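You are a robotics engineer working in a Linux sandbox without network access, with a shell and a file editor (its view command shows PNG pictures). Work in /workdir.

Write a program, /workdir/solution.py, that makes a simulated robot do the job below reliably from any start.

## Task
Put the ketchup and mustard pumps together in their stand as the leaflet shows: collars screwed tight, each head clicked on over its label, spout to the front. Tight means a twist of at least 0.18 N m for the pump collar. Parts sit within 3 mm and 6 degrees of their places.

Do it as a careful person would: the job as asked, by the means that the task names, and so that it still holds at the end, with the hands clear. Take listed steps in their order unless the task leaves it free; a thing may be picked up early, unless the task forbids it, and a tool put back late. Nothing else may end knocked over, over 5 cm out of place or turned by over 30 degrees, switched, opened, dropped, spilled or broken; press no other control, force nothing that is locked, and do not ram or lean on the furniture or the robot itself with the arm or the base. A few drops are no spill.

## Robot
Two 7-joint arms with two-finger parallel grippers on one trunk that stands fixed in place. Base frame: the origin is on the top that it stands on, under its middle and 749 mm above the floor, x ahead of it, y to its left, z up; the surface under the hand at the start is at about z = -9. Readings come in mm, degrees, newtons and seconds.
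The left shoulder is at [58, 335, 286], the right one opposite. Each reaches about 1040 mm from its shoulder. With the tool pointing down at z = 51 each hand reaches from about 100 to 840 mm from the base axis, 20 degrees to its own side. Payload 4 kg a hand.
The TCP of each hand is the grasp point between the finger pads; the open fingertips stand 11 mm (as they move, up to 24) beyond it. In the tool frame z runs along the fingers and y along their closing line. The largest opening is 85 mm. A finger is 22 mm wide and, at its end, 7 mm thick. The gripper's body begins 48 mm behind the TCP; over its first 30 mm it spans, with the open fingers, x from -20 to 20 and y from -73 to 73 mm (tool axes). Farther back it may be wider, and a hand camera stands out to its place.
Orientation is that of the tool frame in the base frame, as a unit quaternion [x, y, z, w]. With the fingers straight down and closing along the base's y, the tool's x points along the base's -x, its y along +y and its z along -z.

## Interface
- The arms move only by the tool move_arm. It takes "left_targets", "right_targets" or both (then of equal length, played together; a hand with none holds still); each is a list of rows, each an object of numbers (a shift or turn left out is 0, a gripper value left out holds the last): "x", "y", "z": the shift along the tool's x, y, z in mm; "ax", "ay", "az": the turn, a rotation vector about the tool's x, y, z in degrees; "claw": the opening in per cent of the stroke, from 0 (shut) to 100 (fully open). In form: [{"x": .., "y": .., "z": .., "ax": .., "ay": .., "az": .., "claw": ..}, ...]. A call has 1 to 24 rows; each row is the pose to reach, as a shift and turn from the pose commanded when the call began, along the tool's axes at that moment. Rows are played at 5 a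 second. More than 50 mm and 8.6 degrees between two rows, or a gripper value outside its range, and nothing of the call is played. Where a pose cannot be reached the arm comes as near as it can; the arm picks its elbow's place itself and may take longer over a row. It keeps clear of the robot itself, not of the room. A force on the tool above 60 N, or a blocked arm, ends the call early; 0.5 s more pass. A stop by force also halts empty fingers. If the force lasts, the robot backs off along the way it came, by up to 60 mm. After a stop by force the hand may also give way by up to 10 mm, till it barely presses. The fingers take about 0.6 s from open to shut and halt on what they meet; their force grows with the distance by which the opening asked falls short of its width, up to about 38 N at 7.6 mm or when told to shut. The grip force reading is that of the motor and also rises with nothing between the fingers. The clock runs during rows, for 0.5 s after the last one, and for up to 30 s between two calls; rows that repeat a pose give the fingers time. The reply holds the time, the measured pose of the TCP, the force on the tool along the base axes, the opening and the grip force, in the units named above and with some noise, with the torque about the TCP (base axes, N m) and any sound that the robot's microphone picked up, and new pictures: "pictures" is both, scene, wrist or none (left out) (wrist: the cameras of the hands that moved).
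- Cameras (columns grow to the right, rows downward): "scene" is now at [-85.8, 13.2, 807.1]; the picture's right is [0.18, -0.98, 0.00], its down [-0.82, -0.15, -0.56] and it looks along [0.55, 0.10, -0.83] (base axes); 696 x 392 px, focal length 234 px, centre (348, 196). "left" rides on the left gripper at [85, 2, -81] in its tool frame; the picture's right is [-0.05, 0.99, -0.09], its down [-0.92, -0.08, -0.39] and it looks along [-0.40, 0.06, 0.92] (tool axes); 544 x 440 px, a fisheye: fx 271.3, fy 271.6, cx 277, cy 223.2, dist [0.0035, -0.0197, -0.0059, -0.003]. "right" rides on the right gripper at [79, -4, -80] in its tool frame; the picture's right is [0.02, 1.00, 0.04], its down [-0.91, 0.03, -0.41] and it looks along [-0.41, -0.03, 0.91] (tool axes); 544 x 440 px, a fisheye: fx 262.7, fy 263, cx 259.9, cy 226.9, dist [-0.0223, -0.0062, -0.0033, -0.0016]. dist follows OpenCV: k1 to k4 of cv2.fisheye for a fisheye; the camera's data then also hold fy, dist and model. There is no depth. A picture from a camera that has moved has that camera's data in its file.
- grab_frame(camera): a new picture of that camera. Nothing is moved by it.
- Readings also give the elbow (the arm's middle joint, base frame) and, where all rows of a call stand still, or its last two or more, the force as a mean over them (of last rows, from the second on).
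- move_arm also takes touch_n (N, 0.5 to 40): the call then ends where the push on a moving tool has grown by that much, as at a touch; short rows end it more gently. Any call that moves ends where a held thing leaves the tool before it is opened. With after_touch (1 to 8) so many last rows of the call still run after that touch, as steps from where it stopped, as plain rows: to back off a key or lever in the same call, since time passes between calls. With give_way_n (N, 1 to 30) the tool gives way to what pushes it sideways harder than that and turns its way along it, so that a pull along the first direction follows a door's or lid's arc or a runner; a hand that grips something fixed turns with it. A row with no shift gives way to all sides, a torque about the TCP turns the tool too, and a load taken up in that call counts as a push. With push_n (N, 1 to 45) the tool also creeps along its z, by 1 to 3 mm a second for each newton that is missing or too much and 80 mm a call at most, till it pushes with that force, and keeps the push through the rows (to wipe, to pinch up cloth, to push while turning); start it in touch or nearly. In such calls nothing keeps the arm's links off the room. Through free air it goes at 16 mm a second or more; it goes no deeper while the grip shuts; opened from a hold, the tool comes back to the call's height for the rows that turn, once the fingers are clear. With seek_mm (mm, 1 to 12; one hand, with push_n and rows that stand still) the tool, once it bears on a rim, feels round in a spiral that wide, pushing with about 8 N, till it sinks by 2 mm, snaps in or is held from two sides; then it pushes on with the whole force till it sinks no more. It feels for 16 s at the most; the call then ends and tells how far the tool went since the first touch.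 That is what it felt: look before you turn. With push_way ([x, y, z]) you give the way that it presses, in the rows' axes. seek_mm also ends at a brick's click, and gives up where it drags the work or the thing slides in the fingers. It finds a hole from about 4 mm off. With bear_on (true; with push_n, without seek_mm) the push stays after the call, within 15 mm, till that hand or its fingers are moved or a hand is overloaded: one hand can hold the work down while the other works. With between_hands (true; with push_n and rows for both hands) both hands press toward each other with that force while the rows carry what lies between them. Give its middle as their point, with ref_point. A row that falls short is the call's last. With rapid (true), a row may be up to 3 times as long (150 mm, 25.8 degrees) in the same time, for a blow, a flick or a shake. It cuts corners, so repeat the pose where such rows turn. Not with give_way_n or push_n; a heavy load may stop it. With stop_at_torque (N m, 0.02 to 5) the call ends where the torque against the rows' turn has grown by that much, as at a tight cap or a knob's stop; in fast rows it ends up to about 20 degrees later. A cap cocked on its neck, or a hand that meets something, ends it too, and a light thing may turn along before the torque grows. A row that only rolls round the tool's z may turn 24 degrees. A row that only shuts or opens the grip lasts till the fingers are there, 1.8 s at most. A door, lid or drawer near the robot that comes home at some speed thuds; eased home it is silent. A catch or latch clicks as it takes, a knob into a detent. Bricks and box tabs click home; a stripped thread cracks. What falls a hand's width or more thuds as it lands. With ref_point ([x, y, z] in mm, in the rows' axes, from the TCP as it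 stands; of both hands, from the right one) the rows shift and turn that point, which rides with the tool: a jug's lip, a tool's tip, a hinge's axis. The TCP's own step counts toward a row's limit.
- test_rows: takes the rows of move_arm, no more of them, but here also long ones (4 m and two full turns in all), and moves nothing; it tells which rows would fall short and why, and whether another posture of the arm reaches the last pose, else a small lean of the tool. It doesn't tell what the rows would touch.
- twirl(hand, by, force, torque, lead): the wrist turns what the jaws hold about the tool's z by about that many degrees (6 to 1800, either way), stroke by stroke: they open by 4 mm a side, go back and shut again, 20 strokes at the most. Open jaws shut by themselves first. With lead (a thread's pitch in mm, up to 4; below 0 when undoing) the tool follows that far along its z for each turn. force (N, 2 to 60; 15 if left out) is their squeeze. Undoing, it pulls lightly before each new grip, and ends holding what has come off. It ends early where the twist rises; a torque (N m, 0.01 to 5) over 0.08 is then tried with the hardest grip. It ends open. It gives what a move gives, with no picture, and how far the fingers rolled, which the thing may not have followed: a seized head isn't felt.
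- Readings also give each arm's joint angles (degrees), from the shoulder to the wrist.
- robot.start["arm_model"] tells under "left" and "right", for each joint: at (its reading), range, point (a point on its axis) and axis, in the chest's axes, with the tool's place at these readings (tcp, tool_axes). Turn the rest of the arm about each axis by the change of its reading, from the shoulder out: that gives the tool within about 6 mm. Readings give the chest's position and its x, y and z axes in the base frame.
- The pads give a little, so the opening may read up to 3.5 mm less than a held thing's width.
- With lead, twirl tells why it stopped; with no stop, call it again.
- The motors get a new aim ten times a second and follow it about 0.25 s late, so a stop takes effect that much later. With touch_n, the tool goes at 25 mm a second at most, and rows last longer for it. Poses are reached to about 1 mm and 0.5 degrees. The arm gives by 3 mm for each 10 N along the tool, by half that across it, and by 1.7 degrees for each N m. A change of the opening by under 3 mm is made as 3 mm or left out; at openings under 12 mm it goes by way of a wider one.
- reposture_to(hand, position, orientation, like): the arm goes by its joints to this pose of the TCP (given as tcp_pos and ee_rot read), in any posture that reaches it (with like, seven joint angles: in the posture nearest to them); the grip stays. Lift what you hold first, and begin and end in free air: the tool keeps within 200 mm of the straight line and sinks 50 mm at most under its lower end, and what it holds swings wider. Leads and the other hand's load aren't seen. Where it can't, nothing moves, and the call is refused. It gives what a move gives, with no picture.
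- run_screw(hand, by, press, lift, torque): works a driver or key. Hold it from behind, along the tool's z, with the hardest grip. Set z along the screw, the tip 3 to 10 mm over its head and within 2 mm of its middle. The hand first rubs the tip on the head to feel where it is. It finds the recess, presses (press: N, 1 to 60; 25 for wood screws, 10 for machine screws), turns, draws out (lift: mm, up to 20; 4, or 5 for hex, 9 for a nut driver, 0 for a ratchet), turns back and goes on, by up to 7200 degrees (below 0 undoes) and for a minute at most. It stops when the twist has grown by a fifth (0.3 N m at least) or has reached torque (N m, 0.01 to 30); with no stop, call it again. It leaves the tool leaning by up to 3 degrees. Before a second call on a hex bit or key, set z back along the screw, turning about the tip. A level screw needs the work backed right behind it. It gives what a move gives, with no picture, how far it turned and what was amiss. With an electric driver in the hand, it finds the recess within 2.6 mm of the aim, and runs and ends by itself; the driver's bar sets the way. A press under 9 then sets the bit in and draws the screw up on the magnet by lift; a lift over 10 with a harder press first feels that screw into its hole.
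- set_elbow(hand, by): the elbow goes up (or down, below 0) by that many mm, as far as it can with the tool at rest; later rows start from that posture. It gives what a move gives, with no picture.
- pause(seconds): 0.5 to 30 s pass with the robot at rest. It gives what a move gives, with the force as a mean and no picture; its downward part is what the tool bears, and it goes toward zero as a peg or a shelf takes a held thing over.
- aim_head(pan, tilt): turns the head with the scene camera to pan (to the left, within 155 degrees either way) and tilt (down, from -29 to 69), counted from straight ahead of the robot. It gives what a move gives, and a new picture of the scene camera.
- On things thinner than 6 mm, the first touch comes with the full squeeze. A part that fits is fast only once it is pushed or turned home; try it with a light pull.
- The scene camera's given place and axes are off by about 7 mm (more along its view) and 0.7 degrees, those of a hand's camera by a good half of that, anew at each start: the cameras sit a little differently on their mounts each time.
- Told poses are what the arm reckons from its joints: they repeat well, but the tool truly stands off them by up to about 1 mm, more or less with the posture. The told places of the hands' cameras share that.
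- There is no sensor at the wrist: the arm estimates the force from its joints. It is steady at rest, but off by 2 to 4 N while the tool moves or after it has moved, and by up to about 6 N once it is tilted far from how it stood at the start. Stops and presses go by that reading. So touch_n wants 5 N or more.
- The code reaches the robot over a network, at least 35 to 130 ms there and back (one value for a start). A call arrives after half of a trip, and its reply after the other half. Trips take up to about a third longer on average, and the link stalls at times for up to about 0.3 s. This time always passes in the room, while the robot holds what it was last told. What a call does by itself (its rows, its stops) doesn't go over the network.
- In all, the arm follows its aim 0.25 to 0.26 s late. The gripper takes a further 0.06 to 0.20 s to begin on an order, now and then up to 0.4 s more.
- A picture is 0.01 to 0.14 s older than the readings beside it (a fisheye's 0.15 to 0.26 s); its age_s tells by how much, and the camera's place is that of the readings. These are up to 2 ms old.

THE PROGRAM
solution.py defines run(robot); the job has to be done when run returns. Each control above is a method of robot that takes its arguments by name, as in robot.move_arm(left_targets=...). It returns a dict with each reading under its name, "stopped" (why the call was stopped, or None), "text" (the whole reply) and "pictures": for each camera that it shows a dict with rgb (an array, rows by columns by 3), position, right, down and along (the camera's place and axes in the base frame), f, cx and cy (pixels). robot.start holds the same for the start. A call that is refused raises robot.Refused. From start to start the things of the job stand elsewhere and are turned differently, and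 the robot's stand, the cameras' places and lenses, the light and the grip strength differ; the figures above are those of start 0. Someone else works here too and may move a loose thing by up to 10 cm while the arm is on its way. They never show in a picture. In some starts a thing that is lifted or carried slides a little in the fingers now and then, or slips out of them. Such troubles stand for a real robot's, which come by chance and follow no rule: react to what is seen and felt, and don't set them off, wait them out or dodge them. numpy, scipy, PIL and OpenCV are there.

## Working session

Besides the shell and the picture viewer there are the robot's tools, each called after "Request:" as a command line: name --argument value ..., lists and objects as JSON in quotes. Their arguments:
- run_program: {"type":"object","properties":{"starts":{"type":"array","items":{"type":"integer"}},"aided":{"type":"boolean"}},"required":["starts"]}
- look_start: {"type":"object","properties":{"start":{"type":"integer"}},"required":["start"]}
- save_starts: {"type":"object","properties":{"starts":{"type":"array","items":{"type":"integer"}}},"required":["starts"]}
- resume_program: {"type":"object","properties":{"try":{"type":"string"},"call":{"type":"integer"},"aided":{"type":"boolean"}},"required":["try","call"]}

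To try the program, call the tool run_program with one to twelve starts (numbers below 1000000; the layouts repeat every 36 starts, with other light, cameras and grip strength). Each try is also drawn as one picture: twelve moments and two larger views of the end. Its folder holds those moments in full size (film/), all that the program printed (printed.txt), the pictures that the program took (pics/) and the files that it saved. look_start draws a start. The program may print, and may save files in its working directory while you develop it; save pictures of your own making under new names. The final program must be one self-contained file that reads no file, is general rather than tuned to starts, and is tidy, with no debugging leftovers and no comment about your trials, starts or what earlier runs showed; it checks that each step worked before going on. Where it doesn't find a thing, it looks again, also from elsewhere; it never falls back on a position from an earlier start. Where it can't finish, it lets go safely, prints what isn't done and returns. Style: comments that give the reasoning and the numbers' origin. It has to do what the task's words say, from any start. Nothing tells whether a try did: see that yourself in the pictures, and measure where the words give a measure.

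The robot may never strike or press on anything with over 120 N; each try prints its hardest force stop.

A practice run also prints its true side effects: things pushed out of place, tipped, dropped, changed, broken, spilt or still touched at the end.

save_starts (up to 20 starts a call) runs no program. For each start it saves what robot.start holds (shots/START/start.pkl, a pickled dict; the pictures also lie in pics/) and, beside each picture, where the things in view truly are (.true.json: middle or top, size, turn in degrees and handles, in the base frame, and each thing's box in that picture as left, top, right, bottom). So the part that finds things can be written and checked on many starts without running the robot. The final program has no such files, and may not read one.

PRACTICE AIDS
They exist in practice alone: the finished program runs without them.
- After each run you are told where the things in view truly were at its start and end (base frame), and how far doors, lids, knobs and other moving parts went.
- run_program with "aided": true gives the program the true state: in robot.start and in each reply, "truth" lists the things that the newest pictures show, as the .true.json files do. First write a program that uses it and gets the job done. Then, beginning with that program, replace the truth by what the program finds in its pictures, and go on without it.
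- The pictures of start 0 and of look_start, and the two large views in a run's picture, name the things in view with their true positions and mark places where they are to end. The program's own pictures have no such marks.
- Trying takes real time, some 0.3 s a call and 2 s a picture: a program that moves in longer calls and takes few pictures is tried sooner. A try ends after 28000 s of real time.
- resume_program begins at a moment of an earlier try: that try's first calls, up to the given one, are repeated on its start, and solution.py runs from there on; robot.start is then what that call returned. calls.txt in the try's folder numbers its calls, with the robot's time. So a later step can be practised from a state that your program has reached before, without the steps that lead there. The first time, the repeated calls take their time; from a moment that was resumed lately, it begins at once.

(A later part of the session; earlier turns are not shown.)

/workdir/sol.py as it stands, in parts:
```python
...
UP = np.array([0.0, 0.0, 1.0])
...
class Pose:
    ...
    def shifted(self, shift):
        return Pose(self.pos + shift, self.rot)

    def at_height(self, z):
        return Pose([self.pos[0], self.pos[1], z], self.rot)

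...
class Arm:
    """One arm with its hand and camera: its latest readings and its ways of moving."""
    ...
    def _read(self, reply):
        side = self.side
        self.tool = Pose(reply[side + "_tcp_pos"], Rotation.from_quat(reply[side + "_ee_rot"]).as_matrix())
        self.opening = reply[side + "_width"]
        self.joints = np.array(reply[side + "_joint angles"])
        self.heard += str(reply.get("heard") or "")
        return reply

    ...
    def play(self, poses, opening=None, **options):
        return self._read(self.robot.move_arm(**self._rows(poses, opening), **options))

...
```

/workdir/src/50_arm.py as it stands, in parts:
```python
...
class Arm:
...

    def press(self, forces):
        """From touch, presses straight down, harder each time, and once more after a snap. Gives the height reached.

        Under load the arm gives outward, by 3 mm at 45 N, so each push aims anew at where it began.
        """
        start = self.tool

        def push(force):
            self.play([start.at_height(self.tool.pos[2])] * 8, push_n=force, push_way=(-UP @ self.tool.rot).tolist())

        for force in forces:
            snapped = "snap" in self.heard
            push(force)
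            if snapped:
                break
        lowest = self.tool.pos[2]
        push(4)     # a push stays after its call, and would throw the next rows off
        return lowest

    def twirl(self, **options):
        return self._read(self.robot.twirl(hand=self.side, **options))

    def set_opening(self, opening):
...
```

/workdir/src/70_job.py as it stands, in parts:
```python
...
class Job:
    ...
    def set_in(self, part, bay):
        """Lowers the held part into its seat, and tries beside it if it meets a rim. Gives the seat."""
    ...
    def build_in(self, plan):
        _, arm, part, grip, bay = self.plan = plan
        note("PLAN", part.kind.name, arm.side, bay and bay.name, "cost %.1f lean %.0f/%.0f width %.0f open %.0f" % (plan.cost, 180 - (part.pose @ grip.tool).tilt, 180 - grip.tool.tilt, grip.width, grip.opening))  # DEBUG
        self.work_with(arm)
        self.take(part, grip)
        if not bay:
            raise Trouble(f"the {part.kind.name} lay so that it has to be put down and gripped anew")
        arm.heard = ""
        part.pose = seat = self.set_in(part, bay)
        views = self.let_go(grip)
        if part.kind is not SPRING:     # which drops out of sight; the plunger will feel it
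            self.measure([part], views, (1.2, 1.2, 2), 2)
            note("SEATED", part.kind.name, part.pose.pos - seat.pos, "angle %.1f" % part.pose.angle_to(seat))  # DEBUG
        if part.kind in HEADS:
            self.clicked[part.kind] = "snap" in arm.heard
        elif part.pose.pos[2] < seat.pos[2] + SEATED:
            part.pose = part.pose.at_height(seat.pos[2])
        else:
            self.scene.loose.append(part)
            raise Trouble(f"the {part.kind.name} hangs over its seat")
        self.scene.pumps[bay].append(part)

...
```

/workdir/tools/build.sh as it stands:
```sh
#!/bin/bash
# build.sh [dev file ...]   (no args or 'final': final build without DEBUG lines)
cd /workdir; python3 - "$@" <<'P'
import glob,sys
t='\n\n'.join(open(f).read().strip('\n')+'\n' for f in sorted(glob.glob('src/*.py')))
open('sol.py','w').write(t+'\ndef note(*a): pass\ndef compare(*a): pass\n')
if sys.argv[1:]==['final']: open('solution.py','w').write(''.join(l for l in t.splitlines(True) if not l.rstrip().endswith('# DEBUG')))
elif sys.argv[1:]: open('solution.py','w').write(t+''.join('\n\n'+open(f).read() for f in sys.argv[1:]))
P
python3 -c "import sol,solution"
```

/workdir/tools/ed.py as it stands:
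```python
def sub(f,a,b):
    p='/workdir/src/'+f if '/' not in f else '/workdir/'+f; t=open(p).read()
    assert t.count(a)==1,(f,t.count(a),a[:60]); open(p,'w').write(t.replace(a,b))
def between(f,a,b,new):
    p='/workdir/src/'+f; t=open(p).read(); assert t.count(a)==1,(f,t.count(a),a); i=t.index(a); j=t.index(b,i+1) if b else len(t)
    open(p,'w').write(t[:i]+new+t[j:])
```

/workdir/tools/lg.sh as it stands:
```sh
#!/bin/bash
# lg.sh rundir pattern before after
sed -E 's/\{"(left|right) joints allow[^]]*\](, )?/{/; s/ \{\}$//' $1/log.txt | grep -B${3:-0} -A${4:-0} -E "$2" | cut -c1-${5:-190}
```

Request:
resume_program --try "runs/020_start17" --call 666 --aided true

```text
start 17: the program ran to its end; ended at 977 s after 8 calls; force stops 0; side effects: none; picture: runs/021_start17/film.png
truly, at the start (base frame, mm): sauce jar middle [450.0, 49.0, 43.0], turned -84.0 degrees; pump lid middle [432.0, -96.0, 12.0], turned 179.0 degrees; pump barrel middle [448.0, -230.0, 54.0], turned -177.0 degrees; pump spring middle [590.0, -247.0, 24.0], turned -10.0 degrees; pump plunger middle [544.0, -111.0, 46.0], turned 27.0 degrees; sauce jar middle [480.0, 551.0, 47.0], turned 92.0 degrees; pump lid middle [501.0, 473.0, 12.0], turned 86.0 degrees; pump barrel middle [489.0, 336.0, 54.0], turned -96.0 degrees; pump spring middle [651.0, 343.0, 24.0], turned -137.0 degrees; pump plunger middle [587.0, 480.0, 46.0], turned -111.0 degrees; pump collar middle [625.0, -109.0, 12.0], turned 11.0 degrees; ketchup pump head middle [590.0, -161.0, 16.0], turned 90.0 degrees; pump collar middle [629.0, 516.0, 12.0], turned -25.0 degrees; mustard pump head middle [613.0, 567.0, 17.0], turned 88.0 degrees; sauce pump leaflet middle [247.0, -93.0, 127.0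], turned 93.0 degrees; sauce pump stand middle [479.0, 190.0, 24.0], turned 90.0 degrees
truly, at the end (base frame, mm): sauce jar middle [479.0, 143.0, 50.0], turned -90.0 degrees; pump lid middle [479.0, 237.0, 103.0], turned -89.0 degrees; pump plunger middle [479.0, 237.0, 119.0], turned 58.0 degrees; sauce jar middle [479.0, 237.0, 50.0], turned 90.0 degrees; pump lid middle [480.0, 143.0, 103.0], turned 90.0 degrees; pump plunger middle [480.0, 143.0, 119.0], turned -144.0 degrees; pump collar middle [480.0, 143.0, 118.0], turned -58.0 degrees; ketchup pump head middle [517.0, 142.0, 168.0], turned 89.0 degrees; pump collar middle [479.0, 237.0, 118.0], turned -64.0 degrees; mustard pump head middle [576.0, 218.0, 6.0], turned 173.0 degrees; sauce pump stand middle [479.0, 190.0, 24.0], turned 90.0 degrees; mustard pump tray middle [547.0, 505.0, 9.0], turned 88.0 degrees; ketchup pump tray middle [526.0, -96.0, 9.0], turned 90.0 degrees; sauce pump leaflet middle [247.0, -93.0, 127.0], turned 93.0 degrees
begin 969.6 [478.5, 237.4, 194.3] 34.0 [-1.0, -1.2, 3.5] None None [('lunger', [479.0, 237.0, 119.0], 0), ('p head', [515.0, 237.0, 174.0], 2)]
33 971.5 [478.5, 237.4, 194.3] 33.2 [-0.4, -1.2, -2.1] thud None [('lunger', [479.0, 237.0, 119.0], 0), ('p head', [576.0, 218.0, 7.0], 175)]
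37 972.4 [478.5, 237.4, 194.3] 37.2 [-0.3, -1.1, -2.3] None None [('lunger', [479.0, 237.0, 119.0], 0), ('p head', [576.0, 218.0, 6.0], 173)]
41 973.4 [478.5, 237.4, 194.2] 41.2 [-0.3, -1.2, -2.3] None None [('lunger', [479.0, 237.0, 119.0], 0), ('p head', [576.0, 218.0, 6.0], 173)]
48 974.6 [478.5, 237.3, 194.2] 48.4 [-0.1, -1.3, -2.4] None None [('lunger', [479.0, 237.0, 119.0], 0), ('p head', [576.0, 218.0, 6.0], 173)]
up 975.4 [477.2, 237.7, 200.7] 48.4 [-0.9, -2.2, -1.5] None None [('lunger', [479.0, 237.0, 119.0], 0), ('p head', [576.0, 218.0, 6.0], 173)]
up 976.1 [477.7, 237.6, 221.0] 48.4 [-0.3, -2.2, -3.0] None None [('lunger', [479.0, 237.0, 119.0], 0), ('p head', [576.0, 218.0, 6.0], 173)]
up 976.9 [477.2, 237.4, 241.6] 48.4 [-0.7, -2.2, -3.9] None None [('lunger', [479.0, 237.0, 119.0], 0), ('p head', [576.0, 218.0, 6.0], 173)]
```

```bash
cd /workdir && ls runs/021_start17/pics | head -30; python3 - <<'E'
import cv2,glob,numpy as np
f=sorted(glob.glob('runs/021_start17/pics/*left.png'))[:3]
s=sorted(glob.glob('runs/021_start17/pics/*scene.png'))[:3]
print(f,s)
a=np.hstack([cv2.resize(cv2.imread(x)[100:440,100:450],None,fx=1.6,fy=1.6,interpolation=cv2.INTER_CUBIC) for x in f[:3]])
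cv2.imwrite('m.png',a)
E
```

```text
719_left.json
719_left.png
719_scene.json
719_scene.png
720_left.json
720_left.png
720_scene.json
720_scene.png
721_left.json
721_left.png
721_scene.json
721_scene.png
722_left.json
722_left.png
722_scene.json
722_scene.png
723_left.json
723_left.png
723_scene.json
723_scene.png
724_left.json
724_left.png
724_scene.json
724_scene.png
725_left.json
725_left.png
725_scene.json
725_scene.png
726_left.json
726_left.png
['runs/021_start17/pics/719_left.png', 'runs/021_start17/pics/720_left.png', 'runs/021_start17/pics/721_left.png'] ['runs/021_start17/pics/719_scene.png', 'runs/021_start17/pics/720_scene.png', 'runs/021_start17/pics/721_scene.png']
```

View /workdir/m.png

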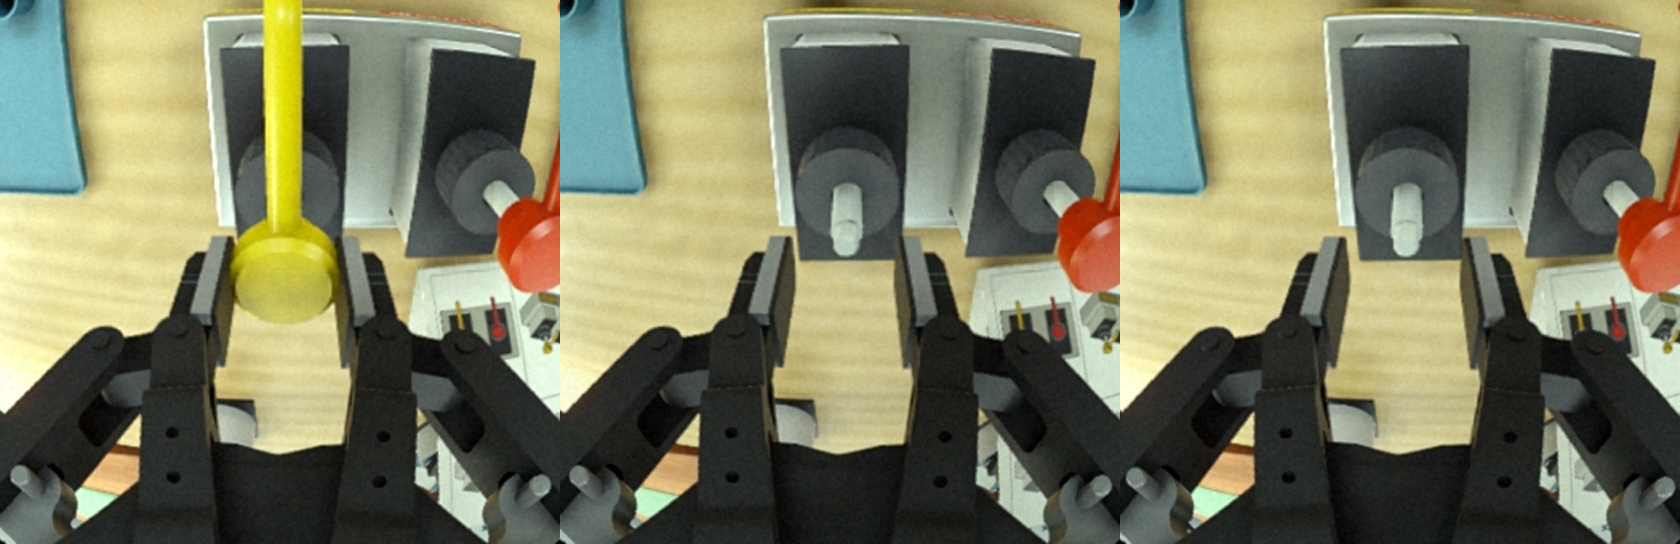

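```bash
cd /workdir && for d in runs/019_* runs/020_*; do echo $d; grep -E -B4 -A9 "set in .* head" $d/log.txt | grep -E "push_n|touch_n|set in|SEATED|head x1" | sed -E "s/move [0-9]+ //; s/\{'stopped.*/STOP/; s/ w [0-9.]+//" | awk '{printf "%s | ", $0} /SEATED/{print ""}' | sed -E "s/[0-9]+ [0-9.]+ [lr] //g; s/ +/ /g; s/\{'touch_n': 8\}/T/g; s/\{'push_n': ([0-9]+)\}/P\1/g; s/\[[-0-9.]+, [-0-9.]+, ([-0-9.]+)\]/\1/g; s/let_go.*True//; s/head x1.*err/err/" | cut -c1-260; done | head -60
```

```text
runs/019_start10
T 196.2 F 0.9 STOP | T 196.2 F 0.4 STOP | P16 195.5 F 15.4 | P4 195.7 F 4.3 | set in mustard head (0, 0) short 4.5  | mustard err [-0. -1.2 -1.9] yaw 0.1 tilt 0.2/2 | SEATED mustard head [1.1 0.6 5.1] angle 4.7 | 
T 197.1 F 0.8 STOP | T 197.2 F 0.8 STOP | P16 196.6 F 14.8 | P4 196.8 F 3.8 | set in ketchup head (0, 0) short 5.2  | ketchup err [ 0.4 -1.1 -2. ] yaw -0.7 tilt 0.8/1 | SEATED ketchup head [1.3 0.6 5.4] angle 14.1 | 
runs/019_start11
T 198.3 F -0.6 STOP | T 198.4 F -0.8 STOP | P16 198.0 F 15.5 | P4 198.2 F 2.4 | set in ketchup head (0, 0) short 9.3  | 
runs/019_start12
T 198.2 F 0.2 STOP | T 198.2 F 0.5 STOP | P16 197.8 F 15.8 | P4 197.8 F 4.0 | set in ketchup head (0, 0) short 4.8  | ketchup err [-0.4 -0.5 -1.3] yaw -0.4 tilt 0.4/1 | SEATED ketchup head [1.1 0.7 4.9] angle 0.0 | 
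T 199.1 F -1.4 STOP | T 199.0 F -0.2 STOP | P16 195.0 F 16.2 {'heard': 'snap'} | P4 195.3 F 4.0 | set in mustard head (0, 0) short 0.8  | mustard err [-0.6 -0.6 -1.1] yaw 0.4 tilt 0.3/1 | SEATED mustard head [0.1 0.1 0.1] angle 0.0 | 
runs/019_start14
T 184.8 F 0.1 STOP | T 184.9 F 1.0 STOP | P16 184.3 F 16.0 | P4 184.6 F 4.4 | set in mustard head (0, 0) short 5.8  | mustard err [ 0.2 -0.8 -2.3] yaw -0.1 tilt 0.8/1 | SEATED mustard head [0.2 0.3 5.3] angle 3.9 | 
T 182.8 F 1.0 STOP | T 182.8 F 0.8 STOP | P16 181.8 F 16.1 | P4 181.9 F 4.2 | set in ketchup head (0, 0) short 3.5  | ketchup err [ 0.5 -0.6 -0.2] yaw 0.7 tilt 0.8/1 | SEATED ketchup head [1.4 0.7 4.5] angle 11.4 | 
runs/019_start15
T 199.1 F 0.2 STOP | T 199.0 F 1.0 STOP | P16 197.8 F 15.1 | P4 197.8 F 3.6 | set in ketchup head (0, 0) short 4.5  | ketchup err [-0.2 -1.3 -0.9] yaw 0.3 tilt 0.1/1 | SEATED ketchup head [1.2 1. 4.9] angle 7.2 | 
T 199.9 F -0.3 STOP | T 199.9 F -0.2 STOP | P16 195.9 F 15.3 {'heard': 'snap'} | P4 195.9 F 3.8 | set in mustard head (0, 0) short 1.5  | mustard err [ 0.3 -0.7 -0.1] yaw -0.7 tilt 0.6/1 | SEATED mustard head [0.7 1.2 2.1] angle 21.3 | 
runs/019_start9
T 192.9 F 2.6 STOP | T 192.9 F 2.5 STOP | P16 191.4 F 15.4 | P4 191.4 F 4.2 | set in ketchup head (0, 0) short 2.8  | ketchup err [ 0. -0.5 -1.6] yaw -0.5 tilt 0.0/2 | SEATED ketchup head [1.4 0.3 4.4] angle 0.0 | 
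T 190.7 F -0.1 STOP | T 190.7 F -1.4 STOP | P16 189.5 F 15.7 | P4 189.7 F 4.5 | set in mustard head (0, 0) short 4.9  | mustard err [-1. 0.5 -3. ] yaw 0.5 tilt 0.5/2 | SEATED mustard head [ 0.2 -0.6 4.3] angle 0.0 | 
runs/020_start11
T 195.0 F -2.0 STOP | T 195.0 F -2.6 STOP | P16 193.3 F 13.9 | P4 193.4 F 5.8 | set in ketchup head (0, 0) short 4.1  | ketchup err [-0.2 -0.4 -0.8] yaw 0.5 tilt 0.0/1 | SEATED ketchup head [1.7 0.8 4. ] angle 0.2 | 
T 194.9 F 1.2 STOP | T 194.9 F 2.3 STOP | P16 194.5 F 14.9 | P4 194.6 F 4.9 | set in mustard head (0, 0) short 4.6  | mustard err [ 0.5 0.8 -1.4] yaw -0.1 tilt 0.0/1 | SEATED mustard head [0.6 0.6 4.4] angle 4.7 | 
runs/020_start16
T 195.0 F 0.7 STOP | T 195.0 F -0.3 STOP | P16 194.3 F 16.4 | P4 194.3 F 5.4 | set in ketchup head (0, 0) short 5.9  | ketchup err [-0.5 -0.7 1.5] yaw 0.3 tilt 0.0/4 | SEATED ketchup head [2.5 2.3 6.1] angle 0.1 | 
T 194.3 F 0.8 STOP | T 194.3 F 0.8 STOP | P16 189.7 F 15.7 {'heard': 'snap'} | P4 189.9 F 3.2 | set in mustard head (0, 0) short 0.0  | mustard err [-0.2 0. 0.5] yaw 0.4 tilt 0.0/1 | SEATED mustard head [1. 1.1 1.1] angle 0.1 | 
runs/020_start17
T 192.7 F 2.4 STOP | T 192.7 F 0.9 STOP | P16 190.9 F 15.7 | P4 190.9 F 3.6 | set in ketchup head (0, 0) short 3.6  | ketchup err [-0.4 -0.1 0.3] yaw -0.3 tilt 0.0/2 | SEATED ketchup head [0.8 0.1 3.9] angle 0.0 | 
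T 195.2 F 0.1 STOP | T 195.2 F -2.4 STOP | P16 194.2 F 16.2 | P4 194.2 F 3.7 | set in mustard head (0, 0) short 5.3  | mustard err [-253.6 375.8 904.1] yaw 34.5 tilt 0.0/173 | 
runs/020_start18
T 189.9 F -0.7 STOP | T 189.8 F -0.9 STOP | P16 189.3 F 15.9 | P4 189.4 F 2.7 | set in mustard head (0, 0) short 5.4  | mustard err [-0.6 -0.1 0.2] yaw 0.3 tilt 0.0/1 | SEATED mustard head [ 1.6 -0.1 5.9] angle 0.0 | 
T 189.9 F 0.6 STOP | T 189.9 F 0.3 STOP | P16 189.0 F 15.5 | P4 189.1 F 4.0 | set in ketchup head (0, 0) short 5.0  | ketchup err [-0.7 -0.6 -2.8] yaw 0.1 tilt 0.0/2 | SEATED ketchup head [ 0.8 -0.4 4.9] angle 0.1 | 
runs/020_start19
T 197.5 F -0.1 STOP | T 197.5 F -0.4 STOP | P16 197.1 F 15.8 | P4 197.2 F 3.9 | set in mustard head (0, 0) short 6.2  | mustard err [ 0.8 -1.1 -1.3] yaw 0.0 tilt 0.0/2 | SEATED mustard head [0.4 0.4 4.5] angle 0.3 | 
T 196.3 F -0.3 STOP | T 196.4 F -0.5 STOP | P16 195.4 F 15.3 | P4 195.4 F 3.7 | set in ketchup head (0, 0) short 5.1  | ketchup err [ 1.3 -0.9 -1.5] yaw -0.1 tilt 0.0/2 | SEATED ketchup head [1. 1.1 4.3] angle 0.2 | 
runs/020_start36
T 195.3 F 0.0 STOP | T 195.3 F -0.1 STOP | P16 194.5 F 14.9 | P4 194.6 F 4.3 | set in ketchup head (0, 0) short 4.3  | ketchup err [-0.2 -0.7 0.6] yaw -0.1 tilt 0.0/3 | SEATED ketchup head [0.9 1. 4.3] angle 0.2 | 
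T 195.4 F -1.0 STOP | T 195.4 F -0.7 STOP | P16 194.6 F 15.3 | P4 194.8 F 3.8 | set in mustard head (0, 0) short 4.9  | mustard err [-0.6 -0.6 -0.5] yaw 0.5 tilt 0.0/2 | SEATED mustard head [2. 0.2 4.2] angle 0.1 | 
runs/020_start43
T 187.8 F 1.3 STOP | T 187.8 F 1.6 STOP | P16 187.0 F 15.2 | P4 187.3 F 3.5 | set in mustard head (0, 0) short 3.9  | mustard err [-0.4 -0.9 -0. ] yaw -0.2 tilt 0.0/2 | SEATED mustard head [1.3 1. 4. ] angle 0.1 | 
T 192.9 F 1.4 STOP | T 192.8 F 0.8 STOP | P16 191.8 F 16.2 | P4 192.1 F 3.8 | set in ketchup head (0, 0) short 5.7  | ketchup err [-1. -0.5 -2.2] yaw 0.1 tilt 0.0/1 | SEATED ketchup head [1. 0.7 4.8] angle 0.4 | 
runs/020_start49
T 195.1 F 1.9 STOP | T 195.0 F 2.1 STOP | P16 194.1 F 15.2 | P4 194.4 F 4.7 | set in ketchup head (0, 0) short 4.6  | ketchup err [-1.6 -0.1 -0.7] yaw -0.3 tilt 0.0/2 | SEATED ketchup head [ 1. -0.1 3.9] angle 0.0 | 
T 194.0 F -0.6 STOP | T 193.9 F -1.0 STOP | P16 193.0 F 15.6 | P4 193.1 F 4.9 | set in mustard head (0, 0) short 2.8  | mustard err [-0.4 -0.9 1.9] yaw -0.8 tilt 0.0/5 | SEATED mustard head [2.4 0. 4.5] angle 0.0 | 
```

```bash
cd /workdir && cat > dev/exp2.py <<'EOF'
def note(*a): pass
def compare(*a): pass
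def run(robot):
    arm=Arm.__new__(Arm)
    arm.robot,arm.side,arm.sign,arm.heard=robot,'left',1,''
    arm.shoulder=np.array([58,335,286.]); arm.upper,arm.fore,arm.hand=421,314.4,309.5; arm._read(robot.start)
    def show(lbl,r):
        print(lbl,r['t'],r['left_tcp_pos'],r['left_width'],r['left_grasp_force'],r['left_ft_force'],r.get('heard'),r['stopped'],[(t['centre'],t['tilt']) for t in r['truth'] if ('mustard' in t['name'] and 'head' in t['name'] or 'plun' in t['name'] and 'centre' in t and abs(t['centre'][1]-237)<25) and 'centre' in t])
    show('begin',arm.play([arm.tool],pictures='both'))
    start=arm.tool
    for f in (24,30,36,42,45,45,4):
        show(f,arm.play([start.at_height(arm.tool.pos[2])]*8,push_n=f,push_way=(-UP@arm.tool.rot).tolist(),pictures='both'))
    show('open',arm.play([arm.tool]*2,48,pictures='both'))
    show('up',arm.play([arm.tool.shifted(40*UP)],pictures='both'))
EOF
tools/build.sh dev/exp2.py
```

```text
(no output)
```

Request:
resume_program --try "runs/020_start17" --call 666 --aided true

```text
start 17: the program ran to its end; ended at 988 s after 10 calls; force stops 0; side effects: none; picture: runs/022_start17/film.png
truly, at the start (base frame, mm): sauce jar middle [450.0, 49.0, 43.0], turned -84.0 degrees; pump lid middle [432.0, -96.0, 12.0], turned 179.0 degrees; pump barrel middle [448.0, -230.0, 54.0], turned -177.0 degrees; pump spring middle [590.0, -247.0, 24.0], turned -10.0 degrees; pump plunger middle [544.0, -111.0, 46.0], turned 27.0 degrees; sauce jar middle [480.0, 551.0, 47.0], turned 92.0 degrees; pump lid middle [501.0, 473.0, 12.0], turned 86.0 degrees; pump barrel middle [489.0, 336.0, 54.0], turned -96.0 degrees; pump spring middle [651.0, 343.0, 24.0], turned -137.0 degrees; pump plunger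 middle [587.0, 480.0, 46.0], turned -111.0 degrees; pump collar middle [625.0, -109.0, 12.0], turned 11.0 degrees; ketchup pump head middle [590.0, -161.0, 16.0], turned 90.0 degrees; pump collar middle [629.0, 516.0, 12.0], turned -25.0 degrees; mustard pump head middle [613.0, 567.0, 17.0], turned 88.0 degrees; sauce pump leaflet middle [247.0, -93.0, 127.0], turned 93.0 degrees; sauce pump stand middle [479.0, 190.0, 24.0], turned 90.0 degrees
truly, at the end (base frame, mm): sauce jar middle [479.0, 143.0, 50.0], turned -90.0 degrees; pump lid middle [480.0, 238.0, 103.0], turned -90.0 degrees; sauce jar middle [480.0, 237.0, 50.0], turned 90.0 degrees; pump lid middle [480.0, 143.0, 103.0], turned 90.0 degrees; pump plunger middle [480.0, 143.0, 119.0], turned -144.0 degrees; pump collar middle [480.0, 143.0, 118.0], turned -58.0 degrees; ketchup pump head middle [517.0, 142.0, 168.0], turned 89.0 degrees; pump collar middle [480.0, 238.0, 118.0], turned -65.0 degrees; mustard pump head middle [518.0, 237.0, 168.0], turned 88.0 degrees; sauce pump stand middle [479.0, 190.0, 24.0], turned 90.0 degrees; mustard pump tray middle [547.0, 505.0, 9.0], turned 88.0 degrees; ketchup pump tray middle [526.0, -96.0, 9.0], turned 90.0 degrees; sauce pump leaflet middle [247.0, -93.0, 127.0], turned 93.0 degrees
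begin 969.6 [478.5, 237.4, 194.3] 34.0 37.0 [-1.0, -1.2, 3.5] None None [([515.0, 237.0, 174.0], 2)]
24 971.8 [480.1, 236.8, 192.2] 34.0 36.8 [-2.9, 0.2, 23.6] None None [([517.0, 237.0, 172.0], 1)]
30 973.9 [480.1, 236.8, 187.7] 34.0 35.9 [-1.4, -0.1, 30.5] snap None [([517.0, 237.0, 168.0], 1)]
36 976.1 [479.9, 237.6, 185.7] 34.0 36.8 [-2.2, -0.7, 33.5] None None [([517.0, 237.0, 168.0], 1)]
42 978.3 [478.7, 237.5, 172.2] 33.5 35.8 [0.5, -2.2, 34.1] None None [([515.0, 237.0, 168.0], 1)]
45 980.5 [475.0, 237.4, 150.1] 32.8 28.0 [-9.6, -2.2, 45.8] None None [([513.0, 237.0, 169.0], 1)]
45 982.7 [476.0, 237.5, 150.2] 32.8 28.5 [-12.8, -1.9, 45.0] None None [([514.0, 236.0, 169.0], 1)]
4 984.8 [476.3, 237.8, 150.7] 33.2 27.8 [-4.0, -3.5, 3.8] None None [([515.0, 237.0, 170.0], 0)]
open 986.6 [476.1, 237.8, 150.8] 48.4 0.0 [-1.4, -1.5, -3.7] None None [([518.0, 237.0, 168.0], 2)]
up 987.5 [477.3, 239.0, 188.0] 48.4 0.1 [-1.7, -1.6, -4.8] None None [([518.0, 237.0, 168.0], 2)]
```

```bash
cd /workdir && for d in runs/020_start11 runs/020_start17 runs/020_start49; do tools/lg.sh $d "SETBACK" 2 0 150 | head -24; done
```

```text
463 532.5 r move 1 {'pictures': 'wrist'} [320.9, 268.9, 64.9] w 56.4 F [1.3, 2.1, -0.3] 
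    collar x1 0.07 moved [-0.6 -1.5 0. ] err [49.9 22.4 -0.8] yaw 0.0 tilt 0.0/0
    SETBACK the collar is not where it should be
458 534.4 l move 1 {'pictures': 'wrist'} [628.7, 515.7, 62.4] w 58.0 F [-0.7, -0.3, -2.3] 
    collar x1 0.15 moved [-0.8 -3.2 0. ] err [-7.9 26.1 -0.3] yaw -0.0 tilt 0.0/0
    SETBACK the collar is not where it should be
--
673 975.0 l move 1 {'pictures': 'wrist'} [478.8, 237.1, 303.9] w 48.4 F [-0.5, -0.9, -3.4] 
    mustard head x1 0.12 moved [-0.8 1.2 1.6] err [-253.6 375.8 904.1] yaw 34.5 tilt 0.0/173
    SETBACK the mustard head is not where it should be
--
    credible tray socket [(([565., -96., 6.]), 0, (0.98)), (([585., 503., 6.]), 0, (0.96)), (([624., -35., 7.]), 0, (0.91)), (([642., 439., 7.]), 0, (
    credible tray socket [(([585., 503., 5.]), 0, (1.02)), (([623., -35., 6.]), 0, (1.11)), (([565., -96., 5.]), 0, (0.98)), (([642., 439., 6.]), 0, (
    SETBACK no mustard head is in sight and in reach
--
    credible tray socket [(([565., -96., 6.]), 0, (0.98)), (([585., 503., 6.]), 0, (0.95)), (([624., -35., 7.]), 0, (0.91)), (([642., 439., 7.]), 0, (
    credible tray socket [(([565., -96., 6.]), 0, (1.28)), (([585., 503., 5.]), 0, (1.03)), (([624., -35., 6.]), 0, (1.19)), (([642., 439., 6.]), 0, (
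    SETBACK no mustard head is in sight and in reach
--
    credible tray socket [(([565., -96., 6.]), 0, (1.03)), (([624., -35., 7.]), 0, (0.91)), (([585., 503., 6.]), 0, (0.95)), (([642., 439., 7.]), 0, (
    credible tray socket [(([565., -96., 6.]), 0, (1.33)), (([624., -35., 6.]), 0, (1.17)), (([585., 503., 5.]), 0, (1.01)), (([642., 439., 6.]), 0, (
    SETBACK no mustard head is in sight and in reach
--
    credible tray socket [(([565., -96., 6.]), 0, (0.97)), (([585., 503., 6.]), 0, (0.94)), (([624., -35., 7.]), 0, (0.92)), (([641., 439., 7.]), 0, (
    credible tray socket [(([565., -96., 5.]), 0, (0.97)), (([624., -35., 6.]), 0, (1.1)), (([585., 503., 5.]), 0, (1.0)), (([642., 439., 6.]), 0, (1.
    SETBACK no mustard head is in sight and in reach
--
290 352.0 l move 2  [658.7, 455.3, 123.6] w 32.8 F [-1.0, -0.7, -0.2] 
292 353.6 l move 5  [658.6, 455.8, 155.0] w 12.5 F [-2.1, -1.1, -2.1] {'stopped': 'row 5 (left hand): the held thing left the tool; the commanded pose
    SETBACK the left arm did not get through: stopped in row 5 (left hand): the held thing left the tool; the commanded pose is now the measured one
--
551 741.6 r move 1 {'pictures': 'wrist'} [659.1, -113.1, 55.7] w 58.9 F [-0.5, -0.4, 1.3] 
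    collar x1 0.06 moved [-1. -0.9 0. ] err [ -0.4 -83.3 0.1] yaw -0.0 tilt 0.0/0
    SETBACK the collar is not where it should be
```

```bash
cd /workdir/tools && cat ed.py && python3 - <<'E'
from ed import *
between('50_arm.py','    def press(self, forces):','    def twirl(', '''    def press(self, forces):
        """From touch, presses straight down, harder each time, till something snaps or slides. Gives the height reached.

        Under load the arm gives outward, by 3 mm at 45 N, so each push aims anew at where it began.
        """
        start = self.tool

        def push(force):
            self.play([start.at_height(self.tool.pos[2])] * 8, push_n=force, push_way=(-UP @ self.tool.rot).tolist())

        for force in forces:
            push(force)
            if "snap" in self.heard:
                push(force)     # the snap may have come in the last moment
                break
            if start.pos[2] - self.tool.pos[2] > 8:     # a catch takes within 6 mm
                break
        lowest = self.tool.pos[2]
        push(4)     # a push stays after its call, and would throw the next rows off
        return lowest

''')
sub('70_job.py','''        part.pose = seat = self.set_in(part, bay)
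''','''        part.pose = seat = self.set_in(part, bay)
        if part.kind in HEADS and "snap" not in arm.heard:
            arm.press([22, 27, 32, 37, 42])     # as hard as the pads hold: short of its catch, the spout may tip it off
''')
E
cd ..; tools/build.sh dev/log.py; sed -n '/def press(self/,/def twirl/p' src/50_arm.py | tail -8
```

```text
def sub(f,a,b):
    p='/workdir/src/'+f if '/' not in f else '/workdir/'+f; t=open(p).read()
    assert t.count(a)==1,(f,t.count(a),a[:60]); open(p,'w').write(t.replace(a,b))
def between(f,a,b,new):
    p='/workdir/src/'+f; t=open(p).read(); assert t.count(a)==1,(f,t.count(a),a); i=t.index(a); j=t.index(b,i+1) if b else len(t)
    open(p,'w').write(t[:i]+new+t[j:])
                break
            if start.pos[2] - self.tool.pos[2] > 8:     # a catch takes within 6 mm
                break
        lowest = self.tool.pos[2]
        push(4)     # a push stays after its call, and would throw the next rows off
        return lowest

    def twirl(self, **options):
```

```bash
cd /workdir && cat tools/plantest.py; cat tools/data.py; cat src/30_fit.py src/35_find.py
```

```text
import sys; sys.path.insert(0,'/workdir/tools')
from data import *
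from tab import truth
from multiprocessing import Pool
cv2.setNumThreads(1)
def one(s):
    tt={(k['name'],tuple(k['centre'])):k for k in truth(s)}
    for f in glob.glob('runs/*/survey.pkl'):
        if int(f.split('start')[1].split('/')[0])%36==s: tt.update({(k['name'],tuple(k['centre'])):k for k in pickle.load(open(f,'rb'))['truth']}); break
    tt=list(tt.values()); sc=np.mean([k['size'][2]/120 for k in tt if 'barrel' in k['name']])
    T=[Thing(KINDS[kindof(k['name'])],tpose(k,sc),sc) for k in tt if kindof(k['name']) in KINDS]
    S=Scene(); S.loose=[t for t in T if t.kind is not STAND]
    if len(S.loose)==len(T): return f'{s} no stand'
    S.stand=[t for t in T if t.kind is STAND][0]; S.bays=dict(zip(HEADS,BAYS)); S.pumps={h:[] for h in HEADS}
    for t in tt:
        if 'tray' in t['name']:
            for k,q in zip(SOCKETS.values(),((39.5,64,4),(39.5,0,4),(100,64,4))): S.sockets.append(Thing(k,Pose(tpose(t,sc).outer(sc*np.array(q)*[1,1 if 'ketc' in t['name'] else -1,1])),sc))
        if 'leaflet' in t['name']:
            F=Pose(t['centre'],about_z(t['yaw']-90)).at_height(S.floor); S.find_leaflet(F.outer([(t['size'][1]/2-z/2,y,z) for y in np.linspace(-175,175,20) for z in range(30,200,20)]))
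    class R: start=pickle.load(open(f'shots/{s}/start.pkl','rb'))
    A=[Arm(R,'left'),Arm(R,'right')]; P=[Planner(S,*A),Planner(S,*A[::-1])]; out=f'{s}:'; t0=time.time()
    for step in STEPS:
        for bay in HEADS:
            best=None
            for part in [p for p in S.loose if p.kind in step.kinds and (p.kind not in HEADS or p.kind is bay)]:
                for pl in P: best=pl.best_plan(part,bay,[],best.cost if best else 30) or best
            if not best: out+=f' {step.kinds[0].name}:NONE'; continue
            g=best.grip; room=best.planner.room(best.part.pose@g.tool,g.opening,but=best.part)
            if best.cost>2: out+=f' {best.part.kind.name[:4]}({best.planner.arm.side[0]} c{best.cost:.0f} l{g.lean} r{room:.0f} w{g.width:.0f})'
            S.loose.remove(best.part); S.pumps[bay].append(best.part.at(best.planner.seat(best.part.kind,bay)))
    return out+' %.0fs'%(time.time()-t0)
with Pool(2) as p:
    for o in p.imap(one,range(20)): print(o)
import sys,pickle,glob,time; sys.path.insert(0,'/workdir')
import sol; from sol import *
np.set_printoptions(suppress=True,precision=2,linewidth=200)
def mkview(e): return View(e['side'],e['pic'],Pose(e['pos'],e['rot']),e['w'])
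def load(d):
    D=pickle.load(open(d+'/survey.pkl','rb'))
    return [mkview(e) for e in D['log']],D['truth']
def save(ims,cols,f='/workdir/m.png'):
    h=max(i.shape[0] for i in ims); w=max(i.shape[1] for i in ims)
    W=np.zeros((h*((len(ims)+cols-1)//cols),w*cols,3),np.uint8)
    for k,i in enumerate(ims):
        if i.ndim==2: i=np.dstack([i]*3)
        W[k//cols*h:k//cols*h+i.shape[0],k%cols*w:k%cols*w+i.shape[1]]=np.clip(i,0,255)
    cv2.imwrite(f,W[...,::-1])
def kindof(n):
    for k in ('jar','lid','barrel','spring','plunger','collar','stand','leaflet','tray'):
        if n.endswith(k): return k
    return 'ketchup head' if 'ketchup' in n else 'mustard head'
def loadc(d,close=False):
    import os
    D=pickle.load(open(d+'/survey.pkl','rb'))
    C=pickle.load(open('/workdir/calibs.pkl','rb'))
    v=[mkview(e) for e in D['log']]
    if d not in C:
        C[d]={s:(p.pos,p.rot) for s,p in calibrate(v,*matched_rays(v)).items()}; pickle.dump(C,open('/workdir/calibs.pkl','wb'))
    if close: v+=[mkview(e) for e in D.get('close',[]) if 'other' not in e]
    for w in v: w.camera=w.told@Pose(*C[d][w.side])
    t=D['truth']
    S={'jar':(57,118,98),'stand':(196,143,59),'tray':(216,275,29),'barrel':(33,33,120)}
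    a=np.array([(k['size'],S[kindof(k['name'])]) for k in t if kindof(k['name']) in S]); sc=(a[:,0]*a[:,1]).sum()/(a[:,1]**2).sum()
    return v,t,sc
def tpose(k,sc):
    kd=kindof(k['name']); R=about_z(k['yaw']-90)
    H=dict(jar=98,lid=26,barrel=120,spring=59,plunger=96,collar=26,stand=59,tray=29).get(kd,28)
    if 'head' in kd:
        R=R@about_y(k['tilt']); return Pose(np.array(k['centre'])-R@[37.5*sc,0,14*sc],R)
    return Pose(np.array(k['centre'])-[0,0,H*sc/2],R)
KINDS={k.name:k for k in (STAND,JAR,LID,BARREL,SPRING,PLUNGER,COLLAR,MUSTARD_HEAD,KETCHUP_HEAD)}
def world(d,close=False):
    v,t,sc=loadc(d,close)
    for s in('left','right'):
        W=[w for w in v if w.side==s]; g=white_of([w for w in W if w.tool.pos[2]>280])
        for w in W: w.white=g
    return v,[Thing(KINDS[kindof(k['name'])],tpose(k,sc),sc) for k in t if kindof(k['name']) in KINDS],t
def overlay(th,w,others=(),size=300,R=None,extra=()):
    p=w.pixels(th.edges(w.camera.pos,others)[0]); q=w.pixels(th.outer(th.kind.skin)); c=(q.min(0)+q.max(0))/2; R=R or int((q.max(0)-q.min(0)).max()/2+10)
    k=size/(2*R); im=cv2.warpAffine(w.rgb,np.array([[k,0,size/2-k*c[0]],[0,k,size/2-k*c[1]]]),(size,size),flags=cv2.INTER_CUBIC)
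    if th.kind.tone is DARK: im=(255*(im/255)**.6).astype(np.uint8)
    for x in p: cv2.circle(im,tuple(np.rint((x-c)*k+size/2).astype(int)),1,(0,255,0),-1)
    for e in extra:
        for x in w.pixels(e.edges(w.camera.pos,[o for o in [th,*others] if o is not e and o.kind is not e.kind])[0]): cv2.circle(im,tuple(np.rint((x-c)*k+size/2).astype(int)),1,(255,0,255),-1)
    return im
def seeing(th,v,n=6):
    V=[w for w in v if w.shows(w.pixels(th.outer(th.kind.skin[::5]))).mean()>.7]
    return sorted(V,key=lambda w:norm(w.camera.pos-th.middle))[:n]
# ---------------------------------------------------------------- laying a shape onto pictures

class EdgeSearch:
    """What the pictures show across a thing's edges.

    For each edge point: peaks says how much like an edge of this thing the picture is at each of
    the steps (pixels outward), and slopes by how many pixels the point moves outward when the
    thing shifts (3), turns (3) and grows (1, per cent) in the given frame.
    """

    def __init__(self, things, views, others, frame, reach):
        self.steps = np.arange(-reach, reach + 0.1, 0.5)
        found = [self._search(thing, view, [other for other in (*things, *others) if other is not thing], frame)
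                 for thing in things for view in views]
        self.slopes, self.weights, self.usual, self.peaks, self.places = map(np.concatenate, zip(*found))

    def _search(self, thing, view, others, frame):
        points, tangents, inward = thing.edges(view.camera.pos, others)
        shown = view.shows(view.pixels(points), 2)
        points, tangents, inward = points[shown], tangents[shown], inward[shown]
        self.group = np.r_[getattr(self, "group", []), thing.group[shown]]  # DEBUG
        if not len(points):
            return np.zeros((0, 7)), *np.zeros((2, 0)), *np.zeros((2, 0, len(self.steps)))
        pixels = view.pixels(points)
        lens = (view.pixels(points[:, None] + 0.1 * np.eye(3)) - pixels[:, None]) / 0.1
        along = np.einsum("ni,nij->nj", tangents, lens)
        across = unit(along)[:, ::-1] * [1, -1]
        across *= np.where(np.einsum("ni,nij,nj->n", inward, lens, across) > 0, -1, 1)[:, None]
        pull, lever = np.einsum("nij,nj->ni", lens, across) @ frame.rot, frame.inner(points)
        slopes = np.c_[pull, np.radians(np.cross(lever, pull)), (pull * (lever - frame.inner(thing.pose.pos))).sum(1) / 100]
        # An edge seen end on, or from far, gives fewer independent pixels than it has points.
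        weights = np.minimum(norm(along) * EDGE_STEP / 3, 1.5)

        line = pixels[:, None] + self.steps[:, None] * across[:, None]
        before, middle, after = (view.colours(line + side * unit(along)[:, None]) for side in (-1, 0, 1))
        colours = ndimage.gaussian_filter1d((before + middle + after) / 3, 1.0, axis=1)
        rise = norm(np.gradient(colours, 0.5, axis=1))
        lengthwise = ndimage.gaussian_filter1d(norm(after - before) / 2, 1.0, axis=1)
        # Contrast counts against the brightness there, so that black on dark teal has its say.
        contrast = np.maximum(rise - lengthwise, 0) / (colours.max(-1) + 0.3)
        inside = np.roll(thing.kind.tone(colours), 3, axis=1)
        lower, upper = np.roll(rise, 1, axis=1), np.roll(rise, -1, axis=1)
        is_peak = (rise > lower) & (rise >= upper) & view.shows(line, 2) & (abs(self.steps) < self.steps[-1] - 1)
        peaks = is_peak * contrast / (contrast + 0.04) * (0.4 + 0.6 * inside)
        places = self.steps + 0.25 * is_peak * (upper - lower) / np.maximum(2 * rise - lower - upper, 1e-9)
        return slopes, weights, np.full(len(points), thing.kind.distinct), peaks, places

    def likeness(self, play):
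        """peaks, each widened by play pixels."""
        offsets = np.arange(-int(2 * play), int(2 * play) + 1) / 2
        return ndimage.grey_dilation(self.peaks, structure=-(offsets[None] / play) ** 2, mode="constant")

    def best_change(self, spread):
        """The change that most edges speak for: random tries within the spread, drawn ever closer round the best."""
        dice = np.random.default_rng(0)
        tries = dice.normal(size=(1200, 7)) * np.linspace(0, 1.6, 1200)[:, None] ** 0.5
        for play, scatter in ((4, 0.3), (3, 0.15), (2, 0.07), (1.5, 0)):
            columns = np.clip(np.rint(2 * (self.slopes @ (tries * spread).T - self.steps[0])), 0, len(self.steps) - 1)
            votes = self.weights @ np.take_along_axis(self.likeness(play), columns.astype(int), 1)
            best = tries[np.argsort((tries[:, spread > 0] ** 2).sum(1) / 2 - votes)[:20]]
            tries = np.repeat(best, 20, 0) + scatter * dice.normal(size=(400, 7))
        return best[0] * spread

    def nearest_peaks(self, change):
        misses = self.places - (self.slopes @ change)[:, None]
        worth = self.peaks * np.exp(-(misses / 1.3) ** 2)
        chosen = np.arange(len(worth)), worth.argmax(1)
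        return misses[chosen], worth[chosen]

    def refine(self, change, spread, so_far):
        """Least squares on the nearest peaks. A point counts as good to a pixel only, as neighbours err alike."""
        slopes, held = self.slopes * spread, np.where(spread > 0, spread, 1)
        for _ in range(4):
            misses, worth = self.nearest_peaks(change)
            weighted = slopes.T * self.weights * worth
            change = change + spread * np.linalg.solve(weighted @ slopes + np.eye(7),
                                                       weighted @ misses - (so_far + change) / held)
        return change

    def support(self, change):
        """The share of the expected edges that the pictures show, against the usual share."""
        return self.weights @ (self.nearest_peaks(change)[1] / self.usual) / (self.weights.sum() + 5)


def fit(thing, views, others, shift, angle=(0, 0, 0), size=0, frame=None, riders=()):
    """The thing moved to where its edges lie best on the pictures, and its support there (about 1 if it is real).

    shift, angle and size (per cent) say how far it may be off, as one standard deviation, in the
    given frame or else about its own middle. Riders move with the thing, and their edges count too.
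    """
    frame = frame or Pose(thing.middle, about_z(heading(thing.pose.rot[:, 1]) - 90))
    spread, so_far = np.array([*shift, *angle, size], float), np.zeros(7)
    for reach in (24, 5, 5):
        search = EdgeSearch([thing, *riders], views, others, frame, reach)
        change = search.refine(search.best_change(spread) if reach > 5 else np.zeros(7), spread, so_far)
        move = frame @ Pose(change[:3], turn(change[3:6])) @ frame.inverse()
        thing = Thing(thing.kind, move @ thing.pose, thing.scale * (1 + change[6] / 100))
        riders = [rider.at(move @ rider.pose) for rider in riders]
        frame, so_far = frame.shifted(frame.rot @ change[:3]), so_far + change
    return thing, search.support(change)
# ---------------------------------------------------------------- finding things

def edge_field(picture):
    """Edge strength (0 to 1) times the cosine and the sine of twice the edge's angle, so that stray edges cancel."""
    rows, columns = (cv2.Sobel(picture, -1, *order, scale=1 / 8).reshape(*picture.shape[:2], -1) for order in ((0, 1), (1, 0)))
    rr, cc, rc = (np.einsum("ijk,ijk->ij", a, b) for a, b in ((rows, rows), (columns, columns), (rows, columns)))
    return np.stack([rr - cc, 2 * rc]) / (rr + cc + 0.035 ** 2)


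def unexplained(view, things):
    """The pixels of a view that show the room but none of the given things."""
    mask = (view.free_distance > 4).astype(np.uint8)
    for thing in things:
        for solid in thing.kind.solids:
            pixels = view.pixels(thing.outer(solid.rims))
            cv2.fillConvexPoly(mask, cv2.convexHull(np.rint(pixels).astype(np.int32)), 0)
    return cv2.erode(mask, np.ones((5, 5), np.uint8))


def merged_level(views, masks, grid, z, tone):
    """All views laid onto the level z. Only what truly is at that height agrees in tone and edges."""
    total, weight = np.zeros((3,) + grid.shape[:2], np.float32), np.full(grid.shape[:2], 0.15, np.float32)
    for view, mask in zip(views, masks):
        near = [np.flatnonzero(abs(line - middle) < 440) for line, middle in zip((grid[:, 0, 0], grid[0, :, 1]), view.camera.pos)]
        if min(map(len, near)) > 3:
            window = np.s_[near[0][0]:near[0][-1], near[1][0]:near[1][-1]]
            points = lifted(grid[window], z)
            pixels = view.pixels(points).astype(np.float32)
            colours = view.colours(pixels)
            steepness = unit(view.camera.pos - points)[..., 2] ** 3     # steep views are sharper and less hidden
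            share = cv2.remap(mask, pixels, None, cv2.INTER_NEAREST) * steepness.astype(np.float32)
            total[(..., *window)] += share * np.concatenate([tone(colours)[None], edge_field(colours)])
            weight[window] += share
    return total / weight


def section_kernels(thing, z, step):
    """What merged_level should show round a thing that stands at the origin: its tone within, not without, and its edges."""
    count = int((norm(thing.skin[:, :2]).max() + 8) / step)
    line = (np.arange(-count, count + 1, 0.5) - 0.25) * step
    inside = thing.distance(lifted(np.stack(np.meshgrid(line, line, indexing="ij"), -1), z)) < 0
    inside = cv2.resize(inside.astype(np.float32), None, fx=0.5, fy=0.5, interpolation=cv2.INTER_AREA)
    filled = ndimage.binary_fill_holes(inside > 0)
    band = ndimage.binary_dilation(filled, iterations=4) & ~ndimage.binary_dilation(filled)
    edges = edge_field(0.05 * inside)
    return np.concatenate([(inside / inside.sum() - band / band.sum())[None], edges / np.hypot(*edges).sum()]).astype(np.float32)


def likely_places(sample, views, known, low, high, count):
    """Copies of the sample, which stands at the origin, at the places and turns that the views speak for most."""
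    kind, step = sample.kind, 2.0 if sample.kind.radius < 50 else 3.0
    grid = np.stack(np.meshgrid(*(np.arange(a, b, step) for a, b in zip(low, high)), indexing="ij"), -1)
    masks = [unexplained(view, known) for view in views]
    heights = [sample.outer(UP * cut)[2] for cut in kind.cuts]
    if sample.fallen:   # a round thing shows its outline at its middle, a box at its top
        heights = [sample.skin[:, 2].max() - 1 if kind is JAR else sample.middle[2]]
    levels = [merged_level(views, masks, grid, z, kind.tone) for z in heights]
    turned = [sample.at(Pose(rot=about_z(yaw)) @ sample.pose)
              for yaw in range(0, 360 if sample.fallen else kind.symmetry or 1, 6)]
    best, which = np.zeros(grid.shape[:2], np.float32), np.zeros(grid.shape[:2], int)
    for number, thing in enumerate(turned):
        tone, *edges = np.mean([[cv2.filter2D(field, -1, kernel) for field, kernel in zip(level, section_kernels(thing, z, step))]
                                for level, z in zip(levels, heights)], 0)
        score = np.maximum(tone + 0.15, 0) * (sum(edges) + 0.03)
        which[score > best] = number
        best = np.maximum(best, score)
    found = []
    likely_places.map = best.copy()  # DEBUG
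    while len(found) < count and best.max() > 0:
        cell = np.unravel_index(best.argmax(), best.shape)
        thing = turned[which[cell]]
        found.append(thing.at(thing.pose.shifted(lifted(grid[cell], 0))))
        found[-1].score = best[cell]  # DEBUG
        best[norm(grid - grid[cell]) < 8 + kind.radius / 2] = 0
    return found
```

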